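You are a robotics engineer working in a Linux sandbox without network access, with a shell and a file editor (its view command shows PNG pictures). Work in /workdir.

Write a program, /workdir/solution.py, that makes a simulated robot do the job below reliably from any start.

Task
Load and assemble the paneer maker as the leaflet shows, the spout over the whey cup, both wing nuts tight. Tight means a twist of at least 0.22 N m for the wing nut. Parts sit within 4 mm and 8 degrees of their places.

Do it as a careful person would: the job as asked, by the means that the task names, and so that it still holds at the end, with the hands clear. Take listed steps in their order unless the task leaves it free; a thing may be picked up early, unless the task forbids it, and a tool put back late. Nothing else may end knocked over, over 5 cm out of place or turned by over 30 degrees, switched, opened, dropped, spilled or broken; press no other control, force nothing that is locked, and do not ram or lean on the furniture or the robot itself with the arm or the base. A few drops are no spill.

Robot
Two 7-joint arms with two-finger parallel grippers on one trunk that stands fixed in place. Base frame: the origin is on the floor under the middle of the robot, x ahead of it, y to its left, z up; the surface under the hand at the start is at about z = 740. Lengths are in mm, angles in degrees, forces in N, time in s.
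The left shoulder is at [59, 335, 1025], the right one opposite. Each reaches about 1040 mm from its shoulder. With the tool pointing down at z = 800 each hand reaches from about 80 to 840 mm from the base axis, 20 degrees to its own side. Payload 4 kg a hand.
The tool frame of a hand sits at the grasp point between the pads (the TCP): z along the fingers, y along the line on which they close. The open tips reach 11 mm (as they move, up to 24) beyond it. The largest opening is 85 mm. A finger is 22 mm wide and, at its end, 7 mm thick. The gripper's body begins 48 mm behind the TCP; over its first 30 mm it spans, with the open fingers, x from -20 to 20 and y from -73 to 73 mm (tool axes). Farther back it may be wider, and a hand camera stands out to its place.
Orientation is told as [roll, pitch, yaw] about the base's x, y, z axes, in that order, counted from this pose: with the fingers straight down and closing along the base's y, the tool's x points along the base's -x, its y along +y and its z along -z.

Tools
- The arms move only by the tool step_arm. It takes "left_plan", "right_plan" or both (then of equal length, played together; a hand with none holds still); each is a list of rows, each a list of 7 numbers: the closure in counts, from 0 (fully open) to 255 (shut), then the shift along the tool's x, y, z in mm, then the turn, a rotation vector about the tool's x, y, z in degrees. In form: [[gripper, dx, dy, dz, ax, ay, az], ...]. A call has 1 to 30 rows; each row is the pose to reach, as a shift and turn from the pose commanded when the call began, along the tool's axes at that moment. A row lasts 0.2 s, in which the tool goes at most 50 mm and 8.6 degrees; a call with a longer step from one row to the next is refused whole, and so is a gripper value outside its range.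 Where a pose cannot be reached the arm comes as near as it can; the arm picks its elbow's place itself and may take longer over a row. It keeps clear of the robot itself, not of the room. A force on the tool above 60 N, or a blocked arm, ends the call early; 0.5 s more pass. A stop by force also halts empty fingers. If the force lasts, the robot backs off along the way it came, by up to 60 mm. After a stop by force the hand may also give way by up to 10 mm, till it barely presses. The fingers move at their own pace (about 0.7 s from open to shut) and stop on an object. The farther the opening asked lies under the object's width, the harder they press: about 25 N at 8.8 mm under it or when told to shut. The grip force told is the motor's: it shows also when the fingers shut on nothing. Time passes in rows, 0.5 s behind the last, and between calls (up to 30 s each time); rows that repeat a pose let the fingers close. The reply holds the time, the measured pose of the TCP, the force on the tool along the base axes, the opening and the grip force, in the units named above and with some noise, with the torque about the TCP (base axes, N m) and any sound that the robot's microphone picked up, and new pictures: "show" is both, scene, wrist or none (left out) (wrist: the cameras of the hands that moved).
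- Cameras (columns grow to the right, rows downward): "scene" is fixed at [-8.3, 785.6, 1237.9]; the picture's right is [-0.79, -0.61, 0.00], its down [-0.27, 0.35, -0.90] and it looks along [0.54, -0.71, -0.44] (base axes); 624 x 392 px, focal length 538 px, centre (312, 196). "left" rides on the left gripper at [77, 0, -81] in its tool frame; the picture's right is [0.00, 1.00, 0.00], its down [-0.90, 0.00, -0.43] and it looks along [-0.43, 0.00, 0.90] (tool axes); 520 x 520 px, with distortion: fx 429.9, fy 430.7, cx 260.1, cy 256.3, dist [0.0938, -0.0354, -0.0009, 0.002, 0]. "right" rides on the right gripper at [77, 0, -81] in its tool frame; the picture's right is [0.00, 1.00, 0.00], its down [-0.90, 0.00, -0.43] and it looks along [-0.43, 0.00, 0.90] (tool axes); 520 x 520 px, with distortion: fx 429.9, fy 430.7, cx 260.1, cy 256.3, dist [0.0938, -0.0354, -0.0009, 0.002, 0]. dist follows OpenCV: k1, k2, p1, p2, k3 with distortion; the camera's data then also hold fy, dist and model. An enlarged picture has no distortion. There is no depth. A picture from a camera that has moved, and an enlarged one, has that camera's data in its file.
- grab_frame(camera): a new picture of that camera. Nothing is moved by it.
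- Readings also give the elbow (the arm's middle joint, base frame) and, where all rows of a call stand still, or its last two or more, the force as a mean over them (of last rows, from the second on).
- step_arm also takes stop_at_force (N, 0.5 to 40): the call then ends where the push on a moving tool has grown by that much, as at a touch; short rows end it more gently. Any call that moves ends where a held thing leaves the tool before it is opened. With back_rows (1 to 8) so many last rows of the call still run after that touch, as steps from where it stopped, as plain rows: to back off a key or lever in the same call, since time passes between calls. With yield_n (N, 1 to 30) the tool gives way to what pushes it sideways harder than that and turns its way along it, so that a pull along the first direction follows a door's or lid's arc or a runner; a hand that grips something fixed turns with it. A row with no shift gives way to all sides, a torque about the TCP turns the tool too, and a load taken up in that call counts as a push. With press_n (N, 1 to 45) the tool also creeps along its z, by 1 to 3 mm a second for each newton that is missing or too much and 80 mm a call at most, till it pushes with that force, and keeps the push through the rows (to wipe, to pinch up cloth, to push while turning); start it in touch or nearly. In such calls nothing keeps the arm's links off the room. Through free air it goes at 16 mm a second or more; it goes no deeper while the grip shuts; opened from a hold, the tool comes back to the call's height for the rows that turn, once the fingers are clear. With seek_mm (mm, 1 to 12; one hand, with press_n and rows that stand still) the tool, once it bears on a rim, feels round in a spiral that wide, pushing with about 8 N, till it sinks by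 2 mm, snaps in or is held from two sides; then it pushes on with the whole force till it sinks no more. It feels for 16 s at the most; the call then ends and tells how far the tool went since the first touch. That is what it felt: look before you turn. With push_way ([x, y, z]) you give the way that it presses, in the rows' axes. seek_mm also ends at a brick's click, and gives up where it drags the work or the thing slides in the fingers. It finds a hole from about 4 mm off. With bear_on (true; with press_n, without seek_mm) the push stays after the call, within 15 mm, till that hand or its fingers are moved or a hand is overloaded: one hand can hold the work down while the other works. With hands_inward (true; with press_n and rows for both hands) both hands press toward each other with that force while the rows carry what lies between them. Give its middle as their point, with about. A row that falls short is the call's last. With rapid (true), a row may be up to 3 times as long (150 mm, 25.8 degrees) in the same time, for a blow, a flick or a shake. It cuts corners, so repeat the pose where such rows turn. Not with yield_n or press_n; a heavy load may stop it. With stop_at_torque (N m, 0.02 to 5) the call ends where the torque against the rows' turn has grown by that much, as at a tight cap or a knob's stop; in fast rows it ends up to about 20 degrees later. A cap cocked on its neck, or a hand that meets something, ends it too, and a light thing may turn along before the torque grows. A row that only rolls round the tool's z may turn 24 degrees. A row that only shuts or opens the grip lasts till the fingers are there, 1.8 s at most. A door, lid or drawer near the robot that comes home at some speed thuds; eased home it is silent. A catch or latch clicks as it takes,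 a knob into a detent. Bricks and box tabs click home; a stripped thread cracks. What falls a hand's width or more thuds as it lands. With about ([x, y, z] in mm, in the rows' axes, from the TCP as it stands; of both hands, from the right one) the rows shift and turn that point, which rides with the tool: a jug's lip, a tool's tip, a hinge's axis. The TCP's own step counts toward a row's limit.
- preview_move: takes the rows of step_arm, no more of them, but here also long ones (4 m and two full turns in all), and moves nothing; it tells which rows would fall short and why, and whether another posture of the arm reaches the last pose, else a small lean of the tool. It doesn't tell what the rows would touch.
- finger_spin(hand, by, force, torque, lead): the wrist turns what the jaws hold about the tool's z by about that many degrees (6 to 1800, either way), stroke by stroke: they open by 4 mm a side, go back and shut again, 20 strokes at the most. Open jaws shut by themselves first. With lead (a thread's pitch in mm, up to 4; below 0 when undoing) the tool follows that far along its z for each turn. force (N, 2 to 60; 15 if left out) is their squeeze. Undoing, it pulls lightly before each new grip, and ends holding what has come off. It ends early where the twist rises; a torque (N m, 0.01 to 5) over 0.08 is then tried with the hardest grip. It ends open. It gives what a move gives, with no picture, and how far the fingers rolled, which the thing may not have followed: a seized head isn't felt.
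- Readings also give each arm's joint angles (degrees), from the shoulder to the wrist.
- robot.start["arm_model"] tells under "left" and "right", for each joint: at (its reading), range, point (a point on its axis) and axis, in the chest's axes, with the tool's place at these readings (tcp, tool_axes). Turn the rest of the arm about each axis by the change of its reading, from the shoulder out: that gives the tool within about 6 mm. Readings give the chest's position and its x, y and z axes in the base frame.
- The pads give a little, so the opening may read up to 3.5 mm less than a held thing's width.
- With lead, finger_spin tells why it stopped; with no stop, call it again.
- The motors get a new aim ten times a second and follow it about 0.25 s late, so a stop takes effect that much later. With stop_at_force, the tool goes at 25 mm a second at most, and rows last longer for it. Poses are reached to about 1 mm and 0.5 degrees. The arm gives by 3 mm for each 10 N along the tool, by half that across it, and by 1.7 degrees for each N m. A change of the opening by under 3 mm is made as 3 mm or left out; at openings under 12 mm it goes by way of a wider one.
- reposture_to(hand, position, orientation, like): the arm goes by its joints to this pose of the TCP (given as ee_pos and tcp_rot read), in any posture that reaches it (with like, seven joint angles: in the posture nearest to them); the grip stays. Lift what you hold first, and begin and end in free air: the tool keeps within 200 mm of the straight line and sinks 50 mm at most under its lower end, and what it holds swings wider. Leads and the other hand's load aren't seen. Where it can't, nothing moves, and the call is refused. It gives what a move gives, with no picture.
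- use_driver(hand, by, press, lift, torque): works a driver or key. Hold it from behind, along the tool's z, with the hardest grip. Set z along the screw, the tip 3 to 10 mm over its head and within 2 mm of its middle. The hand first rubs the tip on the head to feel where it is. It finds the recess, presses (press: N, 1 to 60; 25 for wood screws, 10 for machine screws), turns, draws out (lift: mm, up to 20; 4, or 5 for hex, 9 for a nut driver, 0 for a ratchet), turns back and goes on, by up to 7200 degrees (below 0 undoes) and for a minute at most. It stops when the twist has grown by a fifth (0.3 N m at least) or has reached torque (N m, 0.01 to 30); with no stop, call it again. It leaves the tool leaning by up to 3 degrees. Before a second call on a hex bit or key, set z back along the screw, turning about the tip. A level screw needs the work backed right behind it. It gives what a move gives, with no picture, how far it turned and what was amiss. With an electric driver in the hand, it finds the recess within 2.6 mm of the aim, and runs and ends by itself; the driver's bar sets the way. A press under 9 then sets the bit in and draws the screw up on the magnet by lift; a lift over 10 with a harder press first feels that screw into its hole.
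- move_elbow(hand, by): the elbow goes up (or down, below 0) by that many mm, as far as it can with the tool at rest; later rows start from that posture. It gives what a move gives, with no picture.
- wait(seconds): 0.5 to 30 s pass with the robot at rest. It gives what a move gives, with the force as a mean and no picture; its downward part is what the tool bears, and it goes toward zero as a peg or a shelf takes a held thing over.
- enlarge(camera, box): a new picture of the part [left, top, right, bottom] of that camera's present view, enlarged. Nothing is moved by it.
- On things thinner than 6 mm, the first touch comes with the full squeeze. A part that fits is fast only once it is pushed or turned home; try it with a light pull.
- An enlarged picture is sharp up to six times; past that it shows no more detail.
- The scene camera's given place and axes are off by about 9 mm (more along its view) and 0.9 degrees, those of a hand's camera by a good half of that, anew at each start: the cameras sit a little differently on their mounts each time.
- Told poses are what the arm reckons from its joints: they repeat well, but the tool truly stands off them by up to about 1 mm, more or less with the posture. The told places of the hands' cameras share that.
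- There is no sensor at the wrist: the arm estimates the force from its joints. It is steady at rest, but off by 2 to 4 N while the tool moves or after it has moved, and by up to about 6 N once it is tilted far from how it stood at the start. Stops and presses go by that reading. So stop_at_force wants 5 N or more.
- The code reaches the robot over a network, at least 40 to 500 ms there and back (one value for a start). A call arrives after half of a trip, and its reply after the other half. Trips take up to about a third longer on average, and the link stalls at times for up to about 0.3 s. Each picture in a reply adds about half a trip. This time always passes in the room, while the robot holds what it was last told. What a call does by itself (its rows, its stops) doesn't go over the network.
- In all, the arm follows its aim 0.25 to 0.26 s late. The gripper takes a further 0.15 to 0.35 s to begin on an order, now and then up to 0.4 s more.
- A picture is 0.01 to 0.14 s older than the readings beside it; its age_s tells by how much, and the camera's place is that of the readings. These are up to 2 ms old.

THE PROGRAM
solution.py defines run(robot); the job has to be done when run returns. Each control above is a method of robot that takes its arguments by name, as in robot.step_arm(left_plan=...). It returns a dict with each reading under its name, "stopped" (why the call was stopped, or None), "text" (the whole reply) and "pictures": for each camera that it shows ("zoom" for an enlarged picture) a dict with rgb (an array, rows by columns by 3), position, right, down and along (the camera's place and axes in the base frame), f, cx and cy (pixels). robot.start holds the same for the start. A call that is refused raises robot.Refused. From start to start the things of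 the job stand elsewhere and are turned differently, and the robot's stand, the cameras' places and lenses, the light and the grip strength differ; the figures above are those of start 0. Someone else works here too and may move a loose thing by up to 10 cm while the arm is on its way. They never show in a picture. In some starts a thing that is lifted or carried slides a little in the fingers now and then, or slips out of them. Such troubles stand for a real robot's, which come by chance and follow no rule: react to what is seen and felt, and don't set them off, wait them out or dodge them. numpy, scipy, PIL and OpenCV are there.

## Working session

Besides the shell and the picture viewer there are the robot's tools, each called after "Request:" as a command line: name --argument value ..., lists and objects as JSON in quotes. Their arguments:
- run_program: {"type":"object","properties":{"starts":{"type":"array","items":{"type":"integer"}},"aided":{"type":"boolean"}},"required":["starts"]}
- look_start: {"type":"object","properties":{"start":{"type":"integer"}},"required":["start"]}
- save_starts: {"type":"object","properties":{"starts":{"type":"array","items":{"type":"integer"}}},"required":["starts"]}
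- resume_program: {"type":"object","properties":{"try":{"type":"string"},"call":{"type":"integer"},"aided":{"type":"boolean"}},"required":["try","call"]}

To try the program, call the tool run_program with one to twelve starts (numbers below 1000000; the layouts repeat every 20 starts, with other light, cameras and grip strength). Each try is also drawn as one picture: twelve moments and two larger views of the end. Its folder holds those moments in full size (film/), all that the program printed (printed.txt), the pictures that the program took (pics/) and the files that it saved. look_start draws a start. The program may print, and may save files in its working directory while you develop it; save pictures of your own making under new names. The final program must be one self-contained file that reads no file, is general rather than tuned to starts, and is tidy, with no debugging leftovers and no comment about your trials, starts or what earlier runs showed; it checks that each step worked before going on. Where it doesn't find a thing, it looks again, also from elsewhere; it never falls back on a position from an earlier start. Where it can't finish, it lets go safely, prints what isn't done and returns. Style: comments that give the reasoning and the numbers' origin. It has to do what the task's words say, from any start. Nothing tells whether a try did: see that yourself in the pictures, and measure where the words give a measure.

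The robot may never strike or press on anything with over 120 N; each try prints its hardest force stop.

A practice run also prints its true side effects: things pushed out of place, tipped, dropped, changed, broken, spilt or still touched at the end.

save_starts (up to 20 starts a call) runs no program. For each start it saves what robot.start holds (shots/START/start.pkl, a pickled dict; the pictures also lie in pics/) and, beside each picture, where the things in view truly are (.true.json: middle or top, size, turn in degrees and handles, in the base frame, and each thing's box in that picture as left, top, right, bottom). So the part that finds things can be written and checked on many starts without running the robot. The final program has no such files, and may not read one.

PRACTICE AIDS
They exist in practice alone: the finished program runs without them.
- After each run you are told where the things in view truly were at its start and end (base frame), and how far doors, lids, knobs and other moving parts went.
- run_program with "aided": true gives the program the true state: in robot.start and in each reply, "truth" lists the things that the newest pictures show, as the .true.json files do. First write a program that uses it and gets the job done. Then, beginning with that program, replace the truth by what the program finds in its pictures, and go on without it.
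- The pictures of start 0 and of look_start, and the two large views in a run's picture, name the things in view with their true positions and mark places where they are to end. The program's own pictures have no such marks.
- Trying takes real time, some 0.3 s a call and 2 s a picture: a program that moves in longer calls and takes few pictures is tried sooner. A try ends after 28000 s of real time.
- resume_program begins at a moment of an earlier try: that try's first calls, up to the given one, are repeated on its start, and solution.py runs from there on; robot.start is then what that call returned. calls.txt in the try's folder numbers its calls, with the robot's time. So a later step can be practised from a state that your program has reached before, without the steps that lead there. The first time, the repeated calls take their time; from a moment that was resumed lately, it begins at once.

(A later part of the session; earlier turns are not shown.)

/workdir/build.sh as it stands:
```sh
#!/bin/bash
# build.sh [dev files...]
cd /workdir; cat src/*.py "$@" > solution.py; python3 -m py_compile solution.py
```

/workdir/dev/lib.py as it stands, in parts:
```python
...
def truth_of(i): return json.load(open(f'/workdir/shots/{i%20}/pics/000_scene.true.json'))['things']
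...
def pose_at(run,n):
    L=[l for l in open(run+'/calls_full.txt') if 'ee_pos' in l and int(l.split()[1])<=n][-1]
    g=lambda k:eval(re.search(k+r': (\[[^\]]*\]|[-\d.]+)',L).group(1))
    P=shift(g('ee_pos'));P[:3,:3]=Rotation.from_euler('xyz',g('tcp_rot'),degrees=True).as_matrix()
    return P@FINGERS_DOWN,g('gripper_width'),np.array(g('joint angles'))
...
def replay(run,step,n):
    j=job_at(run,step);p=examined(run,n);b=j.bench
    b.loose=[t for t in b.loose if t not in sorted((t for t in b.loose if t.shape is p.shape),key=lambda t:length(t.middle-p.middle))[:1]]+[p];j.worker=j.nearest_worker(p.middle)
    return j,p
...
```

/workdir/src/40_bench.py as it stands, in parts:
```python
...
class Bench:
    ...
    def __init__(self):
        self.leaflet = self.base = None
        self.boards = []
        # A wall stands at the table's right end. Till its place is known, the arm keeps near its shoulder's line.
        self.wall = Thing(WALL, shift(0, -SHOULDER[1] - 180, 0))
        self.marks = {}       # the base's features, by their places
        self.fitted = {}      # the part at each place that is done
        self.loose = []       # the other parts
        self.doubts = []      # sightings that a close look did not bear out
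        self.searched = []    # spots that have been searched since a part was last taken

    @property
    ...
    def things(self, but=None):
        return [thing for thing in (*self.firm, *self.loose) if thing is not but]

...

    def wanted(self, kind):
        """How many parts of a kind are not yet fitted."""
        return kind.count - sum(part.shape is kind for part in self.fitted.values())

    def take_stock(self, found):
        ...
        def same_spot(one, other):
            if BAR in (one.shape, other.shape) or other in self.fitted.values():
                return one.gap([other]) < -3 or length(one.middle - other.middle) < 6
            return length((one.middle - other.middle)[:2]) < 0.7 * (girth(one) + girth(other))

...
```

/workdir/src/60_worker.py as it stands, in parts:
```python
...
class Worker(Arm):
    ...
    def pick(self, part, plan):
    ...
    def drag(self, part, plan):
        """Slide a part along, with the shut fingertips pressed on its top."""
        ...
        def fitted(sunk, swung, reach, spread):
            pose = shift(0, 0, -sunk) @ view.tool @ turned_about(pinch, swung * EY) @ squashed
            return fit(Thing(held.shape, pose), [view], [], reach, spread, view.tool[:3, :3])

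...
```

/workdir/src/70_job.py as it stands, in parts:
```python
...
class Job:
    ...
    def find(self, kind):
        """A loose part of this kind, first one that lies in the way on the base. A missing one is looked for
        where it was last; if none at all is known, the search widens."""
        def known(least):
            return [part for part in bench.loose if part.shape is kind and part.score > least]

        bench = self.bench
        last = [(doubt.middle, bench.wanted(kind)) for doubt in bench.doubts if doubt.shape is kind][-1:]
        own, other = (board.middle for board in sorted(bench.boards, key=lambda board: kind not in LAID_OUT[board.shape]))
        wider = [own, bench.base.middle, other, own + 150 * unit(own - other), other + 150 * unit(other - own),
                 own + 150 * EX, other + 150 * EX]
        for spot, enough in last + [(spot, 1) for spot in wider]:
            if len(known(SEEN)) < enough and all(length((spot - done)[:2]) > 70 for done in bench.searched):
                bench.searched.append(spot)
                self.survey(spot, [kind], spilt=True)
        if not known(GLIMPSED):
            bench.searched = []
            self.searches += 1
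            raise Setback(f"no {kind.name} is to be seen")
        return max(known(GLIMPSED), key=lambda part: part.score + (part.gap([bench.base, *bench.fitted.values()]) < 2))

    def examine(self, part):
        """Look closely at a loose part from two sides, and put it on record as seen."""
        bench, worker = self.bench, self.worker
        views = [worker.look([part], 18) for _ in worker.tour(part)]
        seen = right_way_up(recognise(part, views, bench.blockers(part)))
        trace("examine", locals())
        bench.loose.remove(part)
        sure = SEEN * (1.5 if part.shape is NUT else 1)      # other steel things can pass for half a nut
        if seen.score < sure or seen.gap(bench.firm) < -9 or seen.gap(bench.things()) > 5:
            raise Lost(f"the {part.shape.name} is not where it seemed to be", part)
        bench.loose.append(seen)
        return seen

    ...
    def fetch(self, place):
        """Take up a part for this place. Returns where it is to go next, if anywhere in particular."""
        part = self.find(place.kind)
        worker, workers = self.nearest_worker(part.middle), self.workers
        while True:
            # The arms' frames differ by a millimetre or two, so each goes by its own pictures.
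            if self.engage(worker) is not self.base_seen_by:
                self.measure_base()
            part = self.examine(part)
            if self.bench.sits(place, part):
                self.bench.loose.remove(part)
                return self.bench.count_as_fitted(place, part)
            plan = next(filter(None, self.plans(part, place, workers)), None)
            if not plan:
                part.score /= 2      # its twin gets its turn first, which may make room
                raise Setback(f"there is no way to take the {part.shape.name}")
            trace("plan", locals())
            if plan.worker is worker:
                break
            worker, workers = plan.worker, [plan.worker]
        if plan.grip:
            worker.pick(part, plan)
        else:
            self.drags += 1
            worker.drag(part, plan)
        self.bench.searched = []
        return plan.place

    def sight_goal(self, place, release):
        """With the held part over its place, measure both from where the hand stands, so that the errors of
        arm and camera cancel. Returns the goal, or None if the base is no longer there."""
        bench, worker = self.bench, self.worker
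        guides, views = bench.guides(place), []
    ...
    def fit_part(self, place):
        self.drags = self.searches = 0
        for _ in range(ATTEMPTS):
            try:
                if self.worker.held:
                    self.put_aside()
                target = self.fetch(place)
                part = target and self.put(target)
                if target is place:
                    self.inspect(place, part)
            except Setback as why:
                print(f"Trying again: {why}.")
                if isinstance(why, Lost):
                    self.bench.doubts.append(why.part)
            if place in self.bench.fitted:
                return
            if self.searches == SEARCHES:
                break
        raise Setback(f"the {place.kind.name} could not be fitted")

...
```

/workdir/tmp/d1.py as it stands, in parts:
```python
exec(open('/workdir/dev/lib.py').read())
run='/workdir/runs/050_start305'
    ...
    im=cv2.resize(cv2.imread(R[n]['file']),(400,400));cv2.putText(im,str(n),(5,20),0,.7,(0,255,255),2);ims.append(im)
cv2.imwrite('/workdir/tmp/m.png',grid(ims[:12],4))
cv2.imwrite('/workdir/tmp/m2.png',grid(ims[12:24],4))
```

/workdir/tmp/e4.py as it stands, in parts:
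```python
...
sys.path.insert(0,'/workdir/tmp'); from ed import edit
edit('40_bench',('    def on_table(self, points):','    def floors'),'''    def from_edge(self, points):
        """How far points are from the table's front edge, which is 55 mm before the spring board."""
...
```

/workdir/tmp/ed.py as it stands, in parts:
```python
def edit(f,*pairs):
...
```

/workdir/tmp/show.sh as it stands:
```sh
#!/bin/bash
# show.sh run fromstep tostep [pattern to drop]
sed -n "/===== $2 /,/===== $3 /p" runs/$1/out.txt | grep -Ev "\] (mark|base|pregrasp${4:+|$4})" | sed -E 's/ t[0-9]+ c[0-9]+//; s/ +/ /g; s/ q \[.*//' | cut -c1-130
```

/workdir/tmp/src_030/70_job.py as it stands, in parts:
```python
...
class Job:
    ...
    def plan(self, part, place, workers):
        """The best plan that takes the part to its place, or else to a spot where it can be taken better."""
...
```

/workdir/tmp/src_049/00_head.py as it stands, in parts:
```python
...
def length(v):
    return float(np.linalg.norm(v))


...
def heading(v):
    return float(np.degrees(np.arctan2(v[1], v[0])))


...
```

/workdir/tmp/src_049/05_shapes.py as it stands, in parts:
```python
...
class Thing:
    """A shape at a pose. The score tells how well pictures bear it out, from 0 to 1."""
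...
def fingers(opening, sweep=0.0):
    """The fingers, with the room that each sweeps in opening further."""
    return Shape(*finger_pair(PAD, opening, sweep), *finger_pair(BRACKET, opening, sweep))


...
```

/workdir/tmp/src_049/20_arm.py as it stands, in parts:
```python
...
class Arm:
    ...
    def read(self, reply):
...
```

Request:
resume_program --try "049_start305" --call 133

```text
start 305: the program ran to its end; ended at 327 s after 12 calls; force stops 0; side effects: pp dish is still touched; picture: runs/051_start305/film.png
truly, at the start (base frame, mm): paneer maker base middle [525.0, -13.0, 846.0], turned -82.0 degrees; drip dish middle [663.0, 349.0, 757.0], turned -84.0 degrees; whey cup middle [489.0, -401.0, 762.0], turned 140.0 degrees; drain disc middle [674.0, 247.0, 750.0], turned 151.0 degrees; cake of curd middle [420.0, 389.0, 758.0], turned -33.0 degrees; drain disc middle [545.0, 412.0, 750.0], turned 128.0 degrees; cake of curd middle [497.0, 268.0, 758.0], turned -90.0 degrees; cheese hoop middle [592.0, 184.0, 781.0], turned 93.0 degrees; follower middle [360.0, 169.0, 764.0], turned 79.0 degrees; press bar middle [612.0, -254.0, 757.0], turned -76.0 degrees; spring seat middle [661.0, -384.0, 751.0], turned -138.0 degrees; press spring middle [457.0, -350.0, 765.0], turned -4.0 degrees; thick washer middle [474.0, -242.0, 752.0], turned 111.0 degrees; spring seat middle [577.0, -399.0, 754.0], turned -38.0 degrees; press spring middle [544.0, -290.0, 765.0], turned 141.0 degrees; thick washer middle [517.0, -226.0, 752.0], turned -13.0 degrees
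truly, at the end (base frame, mm): paneer maker base middle [525.0, -13.0, 846.0], turned -82.0 degrees; drip dish middle [735.0, 404.0, 808.0], turned -82.0 degrees; whey cup middle [468.0, -22.0, 774.0], turned 175.0 degrees; drain disc middle [674.0, 247.0, 750.0], turned 151.0 degrees; cake of curd middle [420.0, 389.0, 758.0], turned -33.0 degrees; drain disc middle [545.0, 412.0, 750.0], turned 128.0 degrees; cake of curd middle [497.0, 268.0, 758.0], turned -90.0 degrees; cheese hoop middle [592.0, 184.0, 781.0], turned 93.0 degrees; follower middle [360.0, 169.0, 764.0], turned 79.0 degrees; press bar middle [612.0, -254.0, 757.0], turned -76.0 degrees; thick washer middle [474.0, -242.0, 752.0], turned 111.0 degrees; press spring middle [544.0, -290.0, 765.0], turned 141.0 degrees; thick washer middle [517.0, -226.0, 752.0], turned -13.0 degrees; wing nut middle [379.0, -383.0, 758.0], turned -108.0 degrees; wing nut middle [401.0, -235.0, 758.0], turned 84.0 degrees; curd board middle [517.0, 270.0, 745.0], turned -90.0 degrees
start {'ee_pos': [704.0, 419.6, 769.5], 'tcp_rot': [-0.1, -0.1, 70.6], 'wrist_force': [0.0, 0.7, 0.8], 'ft_torque': [-0.12, -0.04, -0.08], 'gripper_width': 4.0, 'gripper_force': 25.9} None
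0 {'ee_pos': [703.8, 419.4, 772.5], 'tcp_rot': [0.0, 0.0, 70.6], 'wrist_force': [-0.7, 0.8, -2.5], 'ft_torque': [-0.23, 0.01, -0.1], 'gripper_width': 4.0, 'gripper_force': 25.6} None
1 {'ee_pos': [704.0, 419.0, 781.4], 'tcp_rot': [0.0, 0.0, 70.6], 'wrist_force': [-0.2, 1.2, -2.7], 'ft_torque': [-0.19, -0.01, -0.16], 'gripper_width': 4.0, 'gripper_force': 25.6} None
2 {'ee_pos': [703.3, 419.0, 793.1], 'tcp_rot': [0.0, 0.0, 70.6], 'wrist_force': [-0.5, 1.4, -2.3], 'ft_torque': [-0.19, 0.03, -0.15], 'gripper_width': 4.0, 'gripper_force': 25.8} None
3 {'ee_pos': [704.0, 420.1, 809.1], 'tcp_rot': [0.0, 0.0, 70.6], 'wrist_force': [-0.5, 0.8, -2.3], 'ft_torque': [-0.06, -0.03, -0.04], 'gripper_width': 4.0, 'gripper_force': 25.5} None
4 {'ee_pos': [703.8, 419.4, 829.2], 'tcp_rot': [0.0, 0.0, 70.6], 'wrist_force': [0.6, 1.1, -1.8], 'ft_torque': [-0.2, 0.1, -0.04], 'gripper_width': 4.0, 'gripper_force': 25.5} None
```

```bash
cd /workdir && sed -n '149,157p;195,203p' runs/049_start305/calls.txt | tr '\n' ';'; cat > solution.py <<'E'
def run(robot):
    print(robot.start['text'][:900])
    robot.grab_frame(camera='left')
E
```

```text
149 359.9 s step_arm;150 360.1 s enlarge;151 363.7 s step_arm;152 365.2 s step_arm;153 366.9 s step_arm;154 368.1 s wait;155 371.8 s step_arm;156 373.7 s step_arm;157 373.9 s enlarge;195 475.8 s step_arm;196 476.0 s enlarge;197 479.9 s step_arm;198 481.4 s step_arm;199 483.3 s step_arm;200 485.6 s step_arm;201 486.8 s wait;202 488.8 s step_arm;203 490.5 s step_arm;
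```

Request:
resume_program --try "049_start305" --call 135

```text
start 305: the program ran to its end; ended at 328 s after 1 calls; force stops 0; side effects: pp dish is still touched; picture: runs/052_start305/film.png
truly, at the start (base frame, mm): paneer maker base middle [525.0, -13.0, 846.0], turned -82.0 degrees; drip dish middle [663.0, 349.0, 757.0], turned -84.0 degrees; whey cup middle [489.0, -401.0, 762.0], turned 140.0 degrees; drain disc middle [674.0, 247.0, 750.0], turned 151.0 degrees; cake of curd middle [420.0, 389.0, 758.0], turned -33.0 degrees; drain disc middle [545.0, 412.0, 750.0], turned 128.0 degrees; cake of curd middle [497.0, 268.0, 758.0], turned -90.0 degrees; cheese hoop middle [592.0, 184.0, 781.0], turned 93.0 degrees; follower middle [360.0, 169.0, 764.0], turned 79.0 degrees; press bar middle [612.0, -254.0, 757.0], turned -76.0 degrees; spring seat middle [661.0, -384.0, 751.0], turned -138.0 degrees; press spring middle [457.0, -350.0, 765.0], turned -4.0 degrees; thick washer middle [474.0, -242.0, 752.0], turned 111.0 degrees; spring seat middle [577.0, -399.0, 754.0], turned -38.0 degrees; press spring middle [544.0, -290.0, 765.0], turned 141.0 degrees; thick washer middle [517.0, -226.0, 752.0], turned -13.0 degrees
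truly, at the end (base frame, mm): paneer maker base middle [525.0, -13.0, 846.0], turned -82.0 degrees; drip dish middle [567.0, 4.0, 974.0], turned -85.0 degrees; whey cup middle [468.0, -22.0, 774.0], turned 175.0 degrees; drain disc middle [674.0, 247.0, 750.0], turned 151.0 degrees; cake of curd middle [420.0, 389.0, 758.0], turned -33.0 degrees; drain disc middle [545.0, 412.0, 750.0], turned 128.0 degrees; cake of curd middle [497.0, 268.0, 758.0], turned -90.0 degrees; cheese hoop middle [592.0, 184.0, 781.0], turned 93.0 degrees; follower middle [360.0, 169.0, 764.0], turned 79.0 degrees; press bar middle [612.0, -254.0, 757.0], turned -76.0 degrees; press spring middle [457.0, -350.0, 765.0], turned -4.0 degrees; thick washer middle [474.0, -242.0, 752.0], turned 111.0 degrees; spring seat middle [577.0, -399.0, 754.0], turned -38.0 degrees; press spring middle [544.0, -290.0, 765.0], turned 141.0 degrees; thick washer middle [517.0, -226.0, 752.0], turned -13.0 degrees; wing nut middle [379.0, -383.0, 758.0], turned -108.0 degrees
t: 327.1
left_ee_pos: [537.3, 20.1, 995.4]
left_tcp_rot: [0.1, -0.2, 68.5]
left_wrist_force: [0.8, 1.9, -1.9]
left_ft_torque: [-0.43, 0.24, -0.08]
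left_gripper_width: 4.0
left_gripper_force: 26.0
left_joint angles: [13.4, 44.9, -45.5, 60.2, 30.5, 85.7, 59.7]
left_elbow: [348.1, 269.0, 1326.0]
right_ee_pos: [309.4, -409.2, 1100.3]
right_tcp_rot: [0.0, 0.0, 179.9]
right_wrist_force: [1.3, 0.2, 0.6]
right_ft_torque: [-0.11, 0.2, -0.06]
right_gripper_width: 85.1
right_gripper_force: 0.1
right_joint angles: [-21.4, -6.9, -3.1, 102.9, -0.3, 84.0, 18.3]
right_elbow: [11.0, -316.0, 1442.0]
left joints allow a turn about the tool's z of: [130.0, -260.0]
chest position: [0.1, -0.0, 1024.8]
chest axes: [[1.0, 0.0, 0.0], [0.0, 1.0, 0.0], [0.0, 0.0, 1.0]]
```

```bash
cd /workdir && diff -r src tmp/src_049 && cat > tmp/e1.py <<'E'
import sys; sys.path.insert(0,'/workdir/tmp'); from ed import edit
edit('40_bench',
'''        self.doubts = []      # sightings that a close look did not bear out
        self.searched = []    # spots that have been searched since a part was last taken
''','''        self.lost = []        # parts that have gone missing, each where it was last
        self.doubts = []      # sightings that a close look did not bear out
        self.searched = []    # spots that have been searched since a hand last went for a part
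''',
'''    def wanted(self, kind):
''','''    def already_fitted(self, seen):
        return any(part.shape is seen.shape and length(part.middle - seen.middle) < 6 for part in self.fitted.values())

    def wanted(self, kind):
''',
'''                return one.gap([other]) < -3 or length(one.middle - other.middle) < 6
''','''                return one.gap([other]) < -3 or one.shape is other.shape and length(one.middle - other.middle) < 6
''')
edit('70_job',
'''        last = [(doubt.middle, bench.wanted(kind)) for doubt in bench.doubts if doubt.shape is kind][-1:]
''','''        last = [(part.middle, bench.wanted(kind)) for part in bench.lost if part.shape is kind][-1:]
''',
'''        if seen.score < sure or seen.gap(bench.firm) < -9 or seen.gap(bench.things()) > 5:
''','''        if seen.score < sure or seen.gap(bench.firm) < -9 or seen.gap(bench.things()) > 5 or bench.already_fitted(seen):
            bench.doubts.append(part)
''',
'''        if plan.grip:
            worker.pick(part, plan)
        else:
            self.drags += 1
            worker.drag(part, plan)
        self.bench.searched = []
''','''        self.bench.searched = []
        if plan.grip:
            worker.pick(part, plan)
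        else:
            self.drags += 1
            worker.drag(part, plan)
''',
'''self.bench.doubts.append(why.part)''','''self.bench.lost.append(why.part)''')
E
python3 tmp/e1.py; grep -n "doubts\|searched" dev/tr.py; cat src/10_view.py
```

```text
# ---------------------------------------------------------------- pictures

FOCAL, FRAME = 430.0, 520     # pixels, of a hand's camera


def in_frame(tool, points):
    """Which points the camera has well inside its picture at this tool pose."""
    local = carry(inverse(tool @ MOUNT), points)
    return (FOCAL * np.abs(local[:, :2]) < (FRAME / 2 - 20) * local[:, 2:]).all(1)


class Camera:
    """How a hand's camera differs from its figures."""

    def __init__(self, offset=(0, 0, 0), seat=(0, 0, 0), error=np.zeros(6), cast=(0, 0)):
        """offset: how far the frame that the camera is told in stands off the one that the tool is told in.
        seat: how far off MOUNT it is told to sit, in its own axes.
        error: how it truly sits off its told place, as a shift and a turn. cast: the tint that it adds."""
        self.offset = np.array(offset, float)
        self.mount = MOUNT @ shift(seat)
        self.error = shift_and_turn(error)
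        self.cast = np.array([*cast, 0], np.float32)


class View:
    """An undistorted picture of a hand's camera with the poses of camera and tool."""

    def __init__(self, picture, camera, opening, correction):
        self.camera = camera
        told = np.vstack([np.column_stack([picture[k] for k in ("right", "down", "along", "position")]), (0, 0, 0, 1)])
        self.told = correction @ shift(-camera.offset) @ told
        self.tool = self.told @ inverse(camera.mount)
        self.pose = self.told @ camera.error
        self.eye = self.pose[:3, 3]
        self.screens = [Thing(fingers(round(opening)), self.tool)]
        self.focal = float(picture["f"])
        self.centre = np.array([picture["cx"], picture["cy"]]) - 0.5     # told from the pixels' corner
        self.rgb = np.ascontiguousarray(picture["rgb"], np.uint8)

    def project(self, points):
        local = (np.asarray(points, float) - self.eye) @ self.pose[:3, :3]
        return local[..., :2] / np.maximum(local[..., 2:], 1.0) * self.focal + self.centre

    def rays(self, pixels):
        flat = (np.asarray(pixels, float) - self.centre) / self.focal
        return unit(np.concatenate([flat, np.ones_like(flat[..., :1])], -1) @ self.pose[:3, :3].T)

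    def at_height(self, pixels, z):
        rays = self.rays(pixels)
        return self.eye + rays * (z - self.eye[2]) / np.minimum(rays[..., 2:], -1e-3)

    def scale_at(self, point):
        """Pixels to the millimetre at this point."""
        return self.focal / max((point - self.eye) @ self.pose[:3, 2], 1.0)

    @property
    @functools.lru_cache(10)
    def tints(self):
        """Logarithms of red to green, of blue to green and of the brightness to the picture's median."""
        r, g, b = np.moveaxis(np.log(cv2.GaussianBlur(self.rgb.astype(np.float32), (0, 0), 0.8) + 8), -1, 0)
        return np.dstack([r - g, b - g, g - np.median(g[:340])]) - self.camera.cast

    @functools.lru_cache(10)
    def edge_field(self, outline_only):
        """The colour gradient's products xx, xy, yy; a step of one per cent in brightness gives 1.
        A spring is all edges, so it is matched by the outline round its red coils."""
        picture = self.red_hulls() if outline_only else self.rgb
        smooth = cv2.GaussianBlur(np.log(picture.astype(np.float32) + 30), (0, 0), 1.1)
        gx, gy = (cv2.Sobel(smooth, -1, *order, scale=36) for order in ((1, 0), (0, 1)))
        return np.dstack([(gx * gx).mean(2), (gx * gy).mean(2), (gy * gy).mean(2)])

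    def red_hulls(self):
        red = (COLOURS["red"](*np.moveaxis(self.tints, -1, 0)) > 0.5).astype(np.uint8)
        gap = int(self.focal / 110) | 1       # bridges the gaps between the coils
        red = cv2.morphologyEx(red, cv2.MORPH_CLOSE, np.ones((gap, gap), np.uint8))
        hulls = np.zeros_like(self.rgb)
        for contour in cv2.findContours(red, cv2.RETR_EXTERNAL, cv2.CHAIN_APPROX_SIMPLE)[0]:
            cv2.fillConvexPoly(hulls, cv2.convexHull(contour), (20, 20, 20))
        return hulls

    def shows(self, points, others=()):
        """Which points are in the picture, hidden neither by the fingers nor by other things."""
        pixels = self.project(points)
        shown = ((pixels > 2) & (pixels < FRAME - 3)).all(-1)
        for thing in (*self.screens, *others):
            shown &= ~thing.blocks(points, self.eye)
        return shown

    def in_line(self, thing, others):
        """Those of the others that may hide some of a thing."""
        def spans(one):
            return np.degrees(np.arcsin(min(1.0, (one.shape.radius + 5) / length(one.middle - self.eye))))
        return [other for other in others if other is not thing
                and angle_between(other.middle - self.eye, thing.middle - self.eye) < spans(other) + spans(thing)]


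def ramp(x, zero, one):
    return np.clip((x - zero) / (one - zero), 0, 1)


# How well tints suit a colour, from 0 to 1. The bounds are wide, as gloss and shade change a tint.
COLOURS = dict(
    red=lambda r, b, light: ramp(r + 0.6 * b, 0.45, 0.75),
    green=lambda r, b, light: ramp(r, -0.1, -0.25) * ramp(b, -0.1, -0.25),
    blue=lambda r, b, light: ramp(b, 0.08, 0.2),
    yellow=lambda r, b, light: ramp(b, -0.25, -0.5) * ramp(r, -0.05, 0.05),
    brass=lambda r, b, light: np.maximum(ramp(b + r, -0.2, -0.45), ramp(light, 0.3, 0.5)) * ramp(r, -0.1, 0),
    wood=lambda r, b, light: ramp(r, 0.05, 0.2),
    white=lambda r, b, light: ramp(b, -0.55, -0.35) * ramp(b, 0.2, 0.1) * ramp(light, -0.6, -0.2),
    black=lambda r, b, light: ramp(light, 0.3, 0) * ramp(b, -0.8, -0.5) * ramp(r, 0.5, 0.3),
    steel=lambda r, b, light: ramp(b, -0.6, -0.3) * ramp(b, 0.25, 0.15) * ramp(np.abs(r), 0.35, 0.2))


def sample(image, pixels):
    pixels = np.asarray(pixels, np.float32)
    return cv2.remap(image, pixels[..., 0], pixels[..., 1], cv2.INTER_LINEAR)


# ---------------------------------------------------------------- fitting shapes to pictures

def distinct(pixels, along, spacing):
    """The indices of edge points, less those that fall on top of others."""
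    keys = np.round(np.column_stack([pixels / spacing, np.abs(along[:, 0])])).astype(int) @ (1 << 24, 2, 1)
    return np.sort(np.unique(keys, return_index=True)[1])


def edge_matches(shape, pose, view, reach, others):
    """For each visible edge point: how it moves across itself with the pose (mm per mm or degree, about the
    shape's middle), the offsets (mm) and strengths (0 to 1) of the edges near it, and its direction."""
    points, ways = shape.edges(carry(inverse(pose), view.eye))
    points, ways = carry(pose, points), ways @ pose[:3, :3].T
    across = np.cross(ways, unit(points - view.eye))
    pixels = view.project(points)
    along = unit(view.project(points + 0.1 * ways) - pixels)
    keep = np.flatnonzero(view.shows(points, others) & (np.linalg.norm(across, axis=1) > 0.3))
    if not len(keep):
        return np.zeros((0, 6)), np.zeros((0, 4)), np.zeros((0, 4)), np.zeros((0, 2))
    keep = keep[distinct(pixels[keep], along[keep], max(2.0, 0.4 * shape.step * view.scale_at(points[0])))]
    points, across, pixels, along = points[keep], unit(across[keep]), pixels[keep], along[keep]
    normal = along[:, ::-1] * [-1, 1]
    scale = 10 * ((view.project(points + 0.1 * across) - pixels) * normal).sum(1)
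    span = int(reach * np.abs(scale).mean()) + 4
    steps = np.arange(-span, span + 1)
    probes = pixels[:, None] + steps[:, None] * normal[:, None]
    xx, xy, yy = np.moveaxis(sample(view.edge_field(shape.outline_only), probes), -1, 0)
    nx, ny = normal.T[:, :, None]
    square = xx * nx * nx + 2 * xy * nx * ny + yy * ny * ny
    slope = np.sqrt(np.maximum(square - 4 * (xx + yy - square), 0))     # only edges that run the same way
    before, here, after = slope[:, :-2], slope[:, 1:-1], slope[:, 2:]
    peaks = here * (here >= before) * (here > after)
    places = steps[1:-1] + (after - before) / (2 * np.maximum(2 * here - before - after, 1e-6)) * (peaks > 0)
    best = np.argsort(-peaks, 1)[:, :4]
    peaks, places = np.take_along_axis(peaks, best, 1), np.take_along_axis(places, best, 1)
    motion = np.hstack([across, np.radians(np.cross(points - carry(pose, shape.middle), across))])
    return motion, places / scale[:, None], peaks ** 2 / (peaks ** 2 + 7.0 ** 2), along     # grain gives about 2


def fit(thing, views, others, reach, spread, axes=np.eye(3)):
    """The thing, moved till its edges lie on those of the pictures; the search narrows from reach (mm).

    spread says how far the pose may be off, along and about the axes. The score is the share of the
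    visible edges that the pictures bear out. Edges of one direction alone score nothing."""
    shape, pose = thing.shape, thing.pose
    blockers = [view.in_line(thing, others) for view in views]
    finest = max(0.7 if shape.outline_only else 0.2, 0.8 / max(view.scale_at(thing.middle) for view in views))
    frame = np.kron(np.eye(2), axes)
    stiffness = frame @ np.diag(1 / np.square(spread, dtype=float)) @ frame.T
    gone = np.zeros(6)
    widest = max(reach / 2, finest)
    for width in np.r_[np.geomspace(widest, finest, int(2 + 2 * np.log(widest / finest))), finest]:
        motion, places, strength, along = map(np.concatenate, zip(*[
            edge_matches(shape, pose, view, 2.2 * width, some) for view, some in zip(views, blockers)]))
        if len(motion) < 12:
            return Thing(shape, thing.pose)
        change, rows = np.zeros(6), np.arange(len(motion))
        for _ in range(4):
            weights = strength * np.exp(-0.5 * ((places - (motion @ change)[:, None]) / width) ** 2)
            nearest = weights.argmax(1)
            # Neighbouring points err alike, so all of them count as thirty.
            weighted = motion.T * weights[rows, nearest] * 30 / (len(motion) * width ** 2)
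            change = np.linalg.solve(weighted @ motion + stiffness, weighted @ places[rows, nearest] - stiffness @ gone)
        gone += change
        pose = shift(change[:3]) @ turned_about(carry(pose, shape.middle), change[3:]) @ pose
    borne_out, wanted = (abs(np.linalg.det(along.T * w @ along)) for w in (weights.max(1), 1))
    return Thing(shape, pose, float(np.sqrt(borne_out / (wanted + 1e-6))))
```

```bash
cd /workdir && diff -r src tmp/src_049; ./build.sh dev/rec.py dev/tr.py && python3 -c "import ast;ast.parse(open('solution.py').read())" && echo built
```

```text
diff -r src/40_bench.py tmp/src_049/40_bench.py
59d58
<         self.lost = []        # parts that have gone missing, each where it was last
61c60
<         self.searched = []    # spots that have been searched since a hand last went for a part
---
>         self.searched = []    # spots that have been searched since a part was last taken
131,133d129
<     def already_fitted(self, seen):
<         return any(part.shape is seen.shape and length(part.middle - seen.middle) < 6 for part in self.fitted.values())
< 
145c141
<                 return one.gap([other]) < -3 or one.shape is other.shape and length(one.middle - other.middle) < 6
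---
>                 return one.gap([other]) < -3 or length(one.middle - other.middle) < 6
diff -r src/70_job.py tmp/src_049/70_job.py
100c100
<         last = [(part.middle, bench.wanted(kind)) for part in bench.lost if part.shape is kind][-1:]
---
>         last = [(doubt.middle, bench.wanted(kind)) for doubt in bench.doubts if doubt.shape is kind][-1:]
122,123c122
<         if seen.score < sure or seen.gap(bench.firm) < -9 or seen.gap(bench.things()) > 5 or bench.already_fitted(seen):
<             bench.doubts.append(part)
---
>         if seen.score < sure or seen.gap(bench.firm) < -9 or seen.gap(bench.things()) > 5:
206d204
<         self.bench.searched = []
211a210
>         self.bench.searched = []
301c300
<                     self.bench.lost.append(why.part)
---
>                     self.bench.doubts.append(why.part)
built
```

Request:
run_program --starts '[310,311,312,313,314,315,316,317,318,319,323,325]'

```text
start 310: the simulator could not run this start; take another

start 311: the simulator could not run this start; take another

start 312: the simulator could not run this start; take another

start 313: the simulator could not run this start; take another

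start 314: the simulator could not run this start; take another

start 315: the simulator could not run this start; take another

start 316: the simulator could not run this start; take another

start 317: the simulator could not run this start; take another

start 318: the simulator could not run this start; take another

start 319: the simulator could not run this start; take another

start 323: the simulator could not run this start; take another

start 325: the simulator could not run this start; take another
```

```bash
cd /workdir && ls -dt runs/* | head -5; df -h /workdir /tmp | cat; du -sh runs; ls -la solution.py; free -m | head -2
```

```text
runs/052_start305
runs/051_start305
runs/050_start303
runs/050_start305
runs/049_start308
Filesystem      Size  Used Avail Use% Mounted on
/dev/vda        252G   15G   67G  18% /
/dev/vda        252G   15G   67G  18% /
13G	runs
-rw-r--r-- 1 agent agent 125019 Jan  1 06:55 solution.py
               total        used        free      shared  buff/cache   available
Mem:            3984         359        3616          13         240        3624
```

Request:
run_program --starts '[326,327]'

```text
start 326: the program ran to its end; ended at 1900 s after 1001 calls; force stops 0; side effects: none; picture: runs/054_start326/film.png
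truly, at the start (base frame, mm): paneer maker base middle [693.0, -137.0, 846.0], turned 16.0 degrees; drip dish middle [740.0, 309.0, 758.0], turned -171.0 degrees; whey cup middle [697.0, -496.0, 762.0], turned -88.0 degrees; drain disc middle [824.0, 165.0, 750.0], turned -165.0 degrees; cake of curd middle [637.0, 311.0, 755.0], turned 80.0 degrees; drain disc middle [563.0, 165.0, 754.0], turned -85.0 degrees; cake of curd middle [669.0, 63.0, 758.0], turned -3.0 degrees; cheese hoop middle [812.0, 58.0, 777.0], turned -109.0 degrees; follower middle [516.0, 64.0, 764.0], turned 164.0 degrees; press bar middle [790.0, -470.0, 757.0], turned 89.0 degrees; spring seat middle [724.0, -351.0, 754.0], turned 82.0 degrees; press spring middle [651.0, -449.0, 765.0], turned 64.0 degrees; thick washer middle [657.0, -362.0, 752.0], turned -178.0 degrees; spring seat middle [714.0, -411.0, 754.0], turned 12.0 degrees; press spring middle [508.0, -434.0, 748.0], turned -82.0 degrees; thick washer middle [576.0, -334.0, 752.0], turned -4.0 degrees
truly, at the end (base frame, mm): paneer maker base middle [693.0, -137.0, 846.0], turned 16.0 degrees; drip dish middle [689.0, -122.0, 798.0], turned 17.0 degrees; whey cup middle [709.0, -192.0, 774.0], turned 23.0 degrees; drain disc middle [686.0, -110.0, 822.0], turned 123.0 degrees; cake of curd middle [686.0, -111.0, 834.0], turned -17.0 degrees; drain disc middle [686.0, -111.0, 798.0], turned -168.0 degrees; cake of curd middle [686.0, -111.0, 810.0], turned -107.0 degrees; cheese hoop middle [686.0, -110.0, 825.0], turned -158.0 degrees; follower middle [687.0, -110.0, 860.0], turned -54.0 degrees; press bar middle [686.0, -113.0, 886.0], turned -164.0 degrees; spring seat middle [763.0, -91.0, 897.0], turned 145.0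 degrees; press spring middle [609.0, -135.0, 916.0], turned 93.0 degrees; thick washer middle [763.0, -91.0, 933.0], turned -112.0 degrees; spring seat middle [610.0, -135.0, 897.0], turned -164.0 degrees; press spring middle [763.0, -90.0, 916.0], turned 60.0 degrees; thick washer middle [610.0, -135.0, 933.0], turned 15.0 degrees
6 retries; The paneer maker is loaded and assembled, and both wing nuts are tight.

start 327: the program ran to its end; ended at 1810 s after 968 calls; force stops 0; side effects: none; picture: runs/054_start327/film.png
truly, at the start (base frame, mm): paneer maker base middle [654.0, 106.0, 846.0], turned 89.0 degrees; drip dish middle [605.0, 502.0, 758.0], turned 16.0 degrees; whey cup middle [642.0, -259.0, 762.0], turned 5.0 degrees; drain disc middle [477.0, 493.0, 751.0], turned 14.0 degrees; cake of curd middle [478.0, 393.0, 755.0], turned -108.0 degrees; drain disc middle [497.0, 265.0, 754.0], turned 134.0 degrees; cake of curd middle [611.0, 394.0, 758.0], turned -88.0 degrees; cheese hoop middle [744.0, 329.0, 781.0], turned -36.0 degrees; follower middle [613.0, 284.0, 768.0], turned 90.0 degrees; press bar middle [730.0, -163.0, 757.0], turned -71.0 degrees; spring seat middle [487.0, -121.0, 754.0], turned 40.0 degrees; press spring middle [488.0, -282.0, 765.0], turned 120.0 degrees; thick washer middle [759.0, -297.0, 751.0], turned 44.0 degrees; spring seat middle [650.0, -195.0, 754.0], turned -154.0 degrees; press spring middle [609.0, -190.0, 765.0], turned -97.0 degrees; thick washer middle [462.0, -208.0, 742.0], turned -9.0 degrees
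truly, at the end (base frame, mm): paneer maker base middle [654.0, 106.0, 846.0], turned 89.0 degrees; drip dish middle [640.0, 108.0, 798.0], turned 91.0 degrees; whey cup middle [712.0, 105.0, 774.0], turned -54.0 degrees; cake of curd middle [629.0, 108.0, 834.0], turned -179.0 degrees; drain disc middle [629.0, 107.0, 822.0], turned 152.0 degrees; cake of curd middle [628.0, 107.0, 810.0], turned -126.0 degrees; cheese hoop middle [628.0, 108.0, 825.0], turned -72.0 degrees; follower middle [628.0, 107.0, 860.0], turned 64.0 degrees; press bar middle [629.0, 106.0, 886.0], turned 89.0 degrees; spring seat middle [628.0, 27.0, 897.0], turned -176.0 degrees; press spring middle [630.0, 186.0, 916.0], turned -127.0 degrees; thick washer middle [628.0, 26.0, 933.0], turned 87.0 degrees; spring seat middle [630.0, 186.0, 897.0], turned 111.0 degrees; press spring middle [628.0, 27.0, 916.0], turned 148.0 degrees; wing nut middle [627.0, 27.0, 946.0], turned 167.0 degrees; wing nut middle [630.0, 187.0, 946.0], turned 140.0 degrees
3 retries; The paneer maker is loaded and assembled, and both wing nuts are tight.
```

```bash
cd /workdir && cat tmp/why.sh && tmp/why.sh 054 | cut -c1-170; cat final.sh
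```

```text
#!/bin/bash
for d in runs/$1_start*; do echo "${d#runs/}: $(grep -E '^(Trying|FAILED|Stopped|The hand|[A-Za-z]*Error)' $d/out.txt | sed -E 's/Trying again: (the )?//; s/\.$//' | cut -c1-70 | uniq -c | sed -E 's/^ +1 //; s/^ +//' | tr '\n' ';')"; done
054_start326: whey cup is not in the fingers;press bar is not in the fingers;spring seat is no longer where it was;spring seat is not where it seemed to be;thick washer i
054_start327: fingers met something 7 mm short of the thick washer;2 fingers met something 8 mm short of the thick washer;
#!/bin/bash
cd /workdir; python3 - <<'PY'
import glob,re
s=''.join(open(f).read() for f in sorted(glob.glob('src/*.py')))
s=s.replace('def trace(what, values):\n    pass\n\n\n','')
s=re.sub(r'^ *trace\(.*\)\n','',s,flags=re.M)
s=re.sub(r'\n+(# -{60})',r'\n\n\n\1',s)
assert 'trace' not in s
open('solution.py','w').write(s.rstrip()+'\n')
PY
python3 -m py_compile solution.py; wc solution.py; awk 'length>125' solution.py | wc -l
```

```bash
cd /workdir && tmp/why.sh 054; tmp/show.sh 054_start327 13 15 | cut -c1-150; ls runs/054_start327 | grep pregrasp | tail -8
```

```text
054_start326: whey cup is not in the fingers;press bar is not in the fingers;spring seat is no longer where it was;spring seat is not where it seemed to be;thick washer is not in the fingers;wing nut is not in the fingers;
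054_start327: fingers met something 7 mm short of the thick washer;2 fingers met something 8 mm short of the thick washer;
[432] step ===== 13 thick washer
[436] examine thick washer s=0.63 [ 462.1 -207.7 741.9] tilt 0 moved [-0.22 0.05 0.53] gap -0.6
[436] plan left cost 1.4 direct H [-0. 0. 25.18] lean 0 tilts 0 0 sweep 6.0
[445] examine thick washer s=0.66 [ 462.3 -208. 742.8] tilt 0 moved [ 0.28 -0.23 0.9 ] gap 0.3
[445] plan left cost 1.4 direct H [-0. 0. 25.18] lean 0 tilts 0 0 sweep 6.0
Trying again: the fingers met something 7 mm short of the thick washer.
[460] examine thick washer s=0.67 [ 461.9 -207.7 741.9] tilt 0 moved [-0.46 0.31 -0.94] gap -0.6
[460] plan left cost 1.4 direct H [-0. 0. 25.18] lean 0 tilts 0 0 sweep 6.0
[470] examine thick washer s=0.67 [ 462.1 -208. 742.6] tilt 0 moved [ 0.22 -0.3 0.73] gap 0.1
[470] plan left cost 1.4 direct H [-0. 0. 25.18] lean 0 tilts 0 0 sweep 6.0
Trying again: the fingers met something 8 mm short of the thick washer.
[482] elbow (np.float64(90.22364205841012), array([-22.7, 37. , -59.5, 98.9, 18.9, 40.3, 54.9]))
[487] examine thick washer s=0.71 [ 462. -207.7 742.3] tilt 0 moved [-0.05 0.26 -0.37] gap -0.2
[487] plan left cost 1.6 direct H [-0. 0. 25.18] lean 0 tilts 0 0 sweep 6.0
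[497] examine thick washer s=0.67 [ 462.4 -207.8 742.8] tilt 0 moved [ 0.31 -0.14 0.54] gap 0.3
[497] plan left cost 1.6 direct H [-0. 0. 25.18] lean 0 tilts 0 0 sweep 6.0
Trying again: the fingers met something 8 mm short of the thick washer.
[512] examine thick washer s=0.61 [ 461.9 -207.9 741.6] tilt 0 moved [-0.48 -0.04 -1.22] gap -0.9
[512] plan left cost 2.2 direct H [-7. 0. 25.18] lean 0 tilts 0 0 sweep 6.0
[522] examine thick washer s=0.68 [ 461.9 -207.9 742. ] tilt 0 moved [ 0.06 -0.03 0.4 ] gap -0.5
[522] plan left cost 1.6 direct H [-0. 0. 25.18] lean 0 tilts 0 0 sweep 6.0
[527] grip left 0.0 w 22.7 g 25.7 miss [ 0.42 0.56 -0.06] F [0.8 0.3 0.2]
[533] hold thick washer s=0.61 d [-0.81 -0.03 -0. ] r [ 0.02 -0.46 -0. ]
[533] goal s= 0.60 d(tool) [-0.31 0.8 -0.38]
[535] lower (0, 0) left 0.0 of 22.0 miss [0.04 0.27 0.59] F [-0.2 0.3 0.1] 
[544] inspect thick washer s=0.68 off [ 0.02 -0.26 0.77] tilt 0.0
[544] step ===== 14 thick washer
[557] survey [ 618. -209. 751.]
 thick washer s=0.39 [ 759.3 -296.4 749.1] tilt 65 gap -2.4
[565] examine thick washer s=0.65 [ 759.4 -296.2 749.5] tilt 63 moved [0.15 0.19 0.42] gap -1.9
[565] plan right cost 12.6 ANYHOW H [ 9.68 0. 21.53] lean 60 tilts 16 16 sweep 6.0
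[570] grip left 0.0 w 23.0 g 25.2 miss [-0.01 -0.3 0.27] F [0.9 0.7 0.6]
[574] hold thick washer s=0.57 d [-0.71 -0.09 1.81] r [-2.01 1.53 6.78]
[576] lower (0, 0) left 0.0 of 2 miss [0.03 0.51 0.07] F [ 0. -0.9 -0.4] 
[583] examine thick washer s=0.65 [ 642.1 -266.9 751.3] tilt 0 moved [10.2 -2.31 -9.7 ] gap -1.2
[583] plan right cost 1.0 direct H [ 7.54 0. 25.14] lean 10 tilts 10 10 sweep 6.0
[588] grip left 0.0 w 22.7 g 24.4 miss [-0.16 -0.04 0.3 ] F [-0.2 0.6 0. ]
[593] hold thick washer s=0.63 d [-0.35 -0.08 -0. ] r [ 0.01 -0.54 -0. ]
[593] goal s= 0.54 d(tool) [ 0.45 0.7 -0.48]
[595] lower (0, 0) left 0.0 of 22.0 miss [-0.17 0.2 0.38] F [-0.5 1.1 -0.4] 
[604] inspect thick washer s=0.64 off [-0.45 -0.82 -0.83] tilt 0.0
[604] step ===== 15 wing nut
d0500_pregrasp.jpg
d0525_pregrasp.jpg
d0568_pregrasp.jpg
d0586_pregrasp.jpg
d0611_pregrasp.jpg
d0631_pregrasp.jpg
d0657_pregrasp.jpg
d0675_pregrasp.jpg
```

```bash
cd /workdir && python3 tmp/row.py 400 800 054_327:445:examine 054_327:448:pregrasp 054_327:525:pregrasp 2>&1 | tail -3; tmp/calls.sh 054_start327 446 451 | cut -c1-200; tmp/calls.sh 054_start327 472 475 | cut -c1-200; tmp/calls.sh 054_start327 499 502 | cut -c1-200; tmp/calls.sh 054_start327 524 527 | cut -c1-200; grep -E "^## (449|474|501|526) " runs/054_start327/calls_full.txt | grep -o "tcp_rot[^|]*"; grep -n "BOARD" src/07_parts.py
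```

```text
446 r1 g150 0  [497.9 -152.3 851.6] F [0.9 -1.1 -0.9] T [0.5 0.05 -0.25] w 34.9 g 0.1 
447 r12 g150 -12  [462.5 -208.3 807.2] F [-0.6 -0.6 -0.3] T [0.25 -0.27 -0.25] w 35.2 g 0.1 
449 r14 g150 0  [462.3 -208.1 772.3] F [0.1 -0.4 1.6] T [0.38 -0.03 -0.12] w 35.2 g 0.2 stopped in row 14 (left hand) the force on
450 r4 g150 -0  [462.0 -207.9 806.8] F [-1.0 -1.6 -1.1] T [0.44 -0.12 -0.14] w 35.2 g 0.0 
451 r23 g150 -10  [309.1 499.1 1098.0] F [-0.1 -1.3 0.2] T [0.41 -0.09 -0.19] w 34.9 g 0.1 
472 r17 g150 -62  [462.3 -207.6 807.1] F [-0.6 0.0 0.2] T [0.13 -0.07 -0.15] w 35.2 g 0.0 
474 r14 g150 0  [462.4 -208.5 772.3] F [0.8 -0.5 0.3] T [0.31 0.1 -0.17] w 35.2 g 0.0 stopped in row 14 (left hand) the force on t
475 r4 g150 -0  [461.9 -207.6 806.1] F [-0.6 -1.4 -1.0] T [0.45 -0.25 -0.14] w 35.2 g 0.2 
499 r13 g150 78  [462.4 -207.5 806.5] F [-0.2 1.0 -0.2] T [-0.02 0.0 -0.14] w 35.5 g 0.0 
501 r13 g150 -0  [462.8 -208.5 772.5] F [1.0 0.0 1.5] T [0.34 0.11 -0.12] w 35.2 g 0.1 stopped in row 13 (left hand) the force on 
502 r4 g150 0  [461.5 -207.1 806.3] F [-0.4 -0.2 -0.8] T [0.2 -0.18 -0.23] w 35.5 g 0.1 
524 r15 g150 94  [461.7 -207.4 805.4] F [-0.8 -1.3 0.9] T [0.44 -0.23 -0.17] w 35.2 g 0.1 
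526 r14 g150 0  [462.2 -207.2 763.4] F [1.0 -0.7 -0.6] T [0.26 0.06 -0.19] w 35.2 g 0.0 
527 r1 g219 0  [462.5 -207.2 763.9] F [0.8 0.3 0.2] T [0.18 0.08 -0.15] w 22.7 g 25.7 
tcp_rot: [-0.2, 0.0, 169.3] 
tcp_rot: [0.3, 0.2, -169.1] 
tcp_rot: [-0.1, -0.2, 9.9] 
tcp_rot: [0.1, 0.0, -6.5] 
6:TABLE, BOARD_THICKNESS = 740.0, 10.0
48:CURD_BOARD = Kind("curd board", 1, "green", [box((-140, 140), (-125, 125), (0, BOARD_THICKNESS))],
50:SPRING_BOARD = Kind("spring board", 1, "wood",
51:                    [*CURD_BOARD.solids, *[Tube(3.3, BOARD_THICKNESS, 22, at=(-100, y)) for y in (30, 85)]],
52:                    CURD_BOARD.rests)
84:LAID_OUT = {CURD_BOARD: [DISH, HOOP, FOLLOWER, DISC, CAKE], SPRING_BOARD: [BAR, CUP, SPRING, SEAT, WASHER, NUT]}
85:PARTS = LAID_OUT[CURD_BOARD] + LAID_OUT[SPRING_BOARD]
```

View /workdir/tmp/m.png

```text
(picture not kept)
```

```bash
cd /workdir && export OMP_NUM_THREADS=1 OPENBLAS_NUM_THREADS=1 && cat > tmp/d2.py <<'E'
exec(open('/workdir/dev/lib.py').read())
run='/workdir/runs/054_start327'
j,p=replay(run,13,445);b=j.bench
print('board',b.boards[1].middle,heading(b.boards[1].pose[:,0]),[ (t['middle'],t.get('turn')) for t in truth_of(327) if 'board' in t['name']])
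print('washer to board',p.gap([b.boards[1]]))
for n in (449,474,501,526):
    P=pose_at(run,n)[0];P[2,3]=765
    print(n,Thing(fingers(23,6.0),P).gap([b.boards[1]]))
t=time.time();P=j.plan(p,PLACES[13],j.workers);print(time.time()-t,P.worker.side,P.cost,heading(P.grasp[:,0]),Thing(fingers(23,P.sweep),P.grasp).gap([b.boards[1]]))
E
python3 tmp/d2.py
```

```text
board [ 618.14 -209.46  751.  ] 0.1619984319829701 []
washer to board 4.35492520638212
449 0.3647971991209147
474 0.22464505431824477
501 0.2304561164947927
526 2.1394191491214087
1.3443942070007324 left 1.4517518489514702 -7.447856080559177 1.5917898222525082
```

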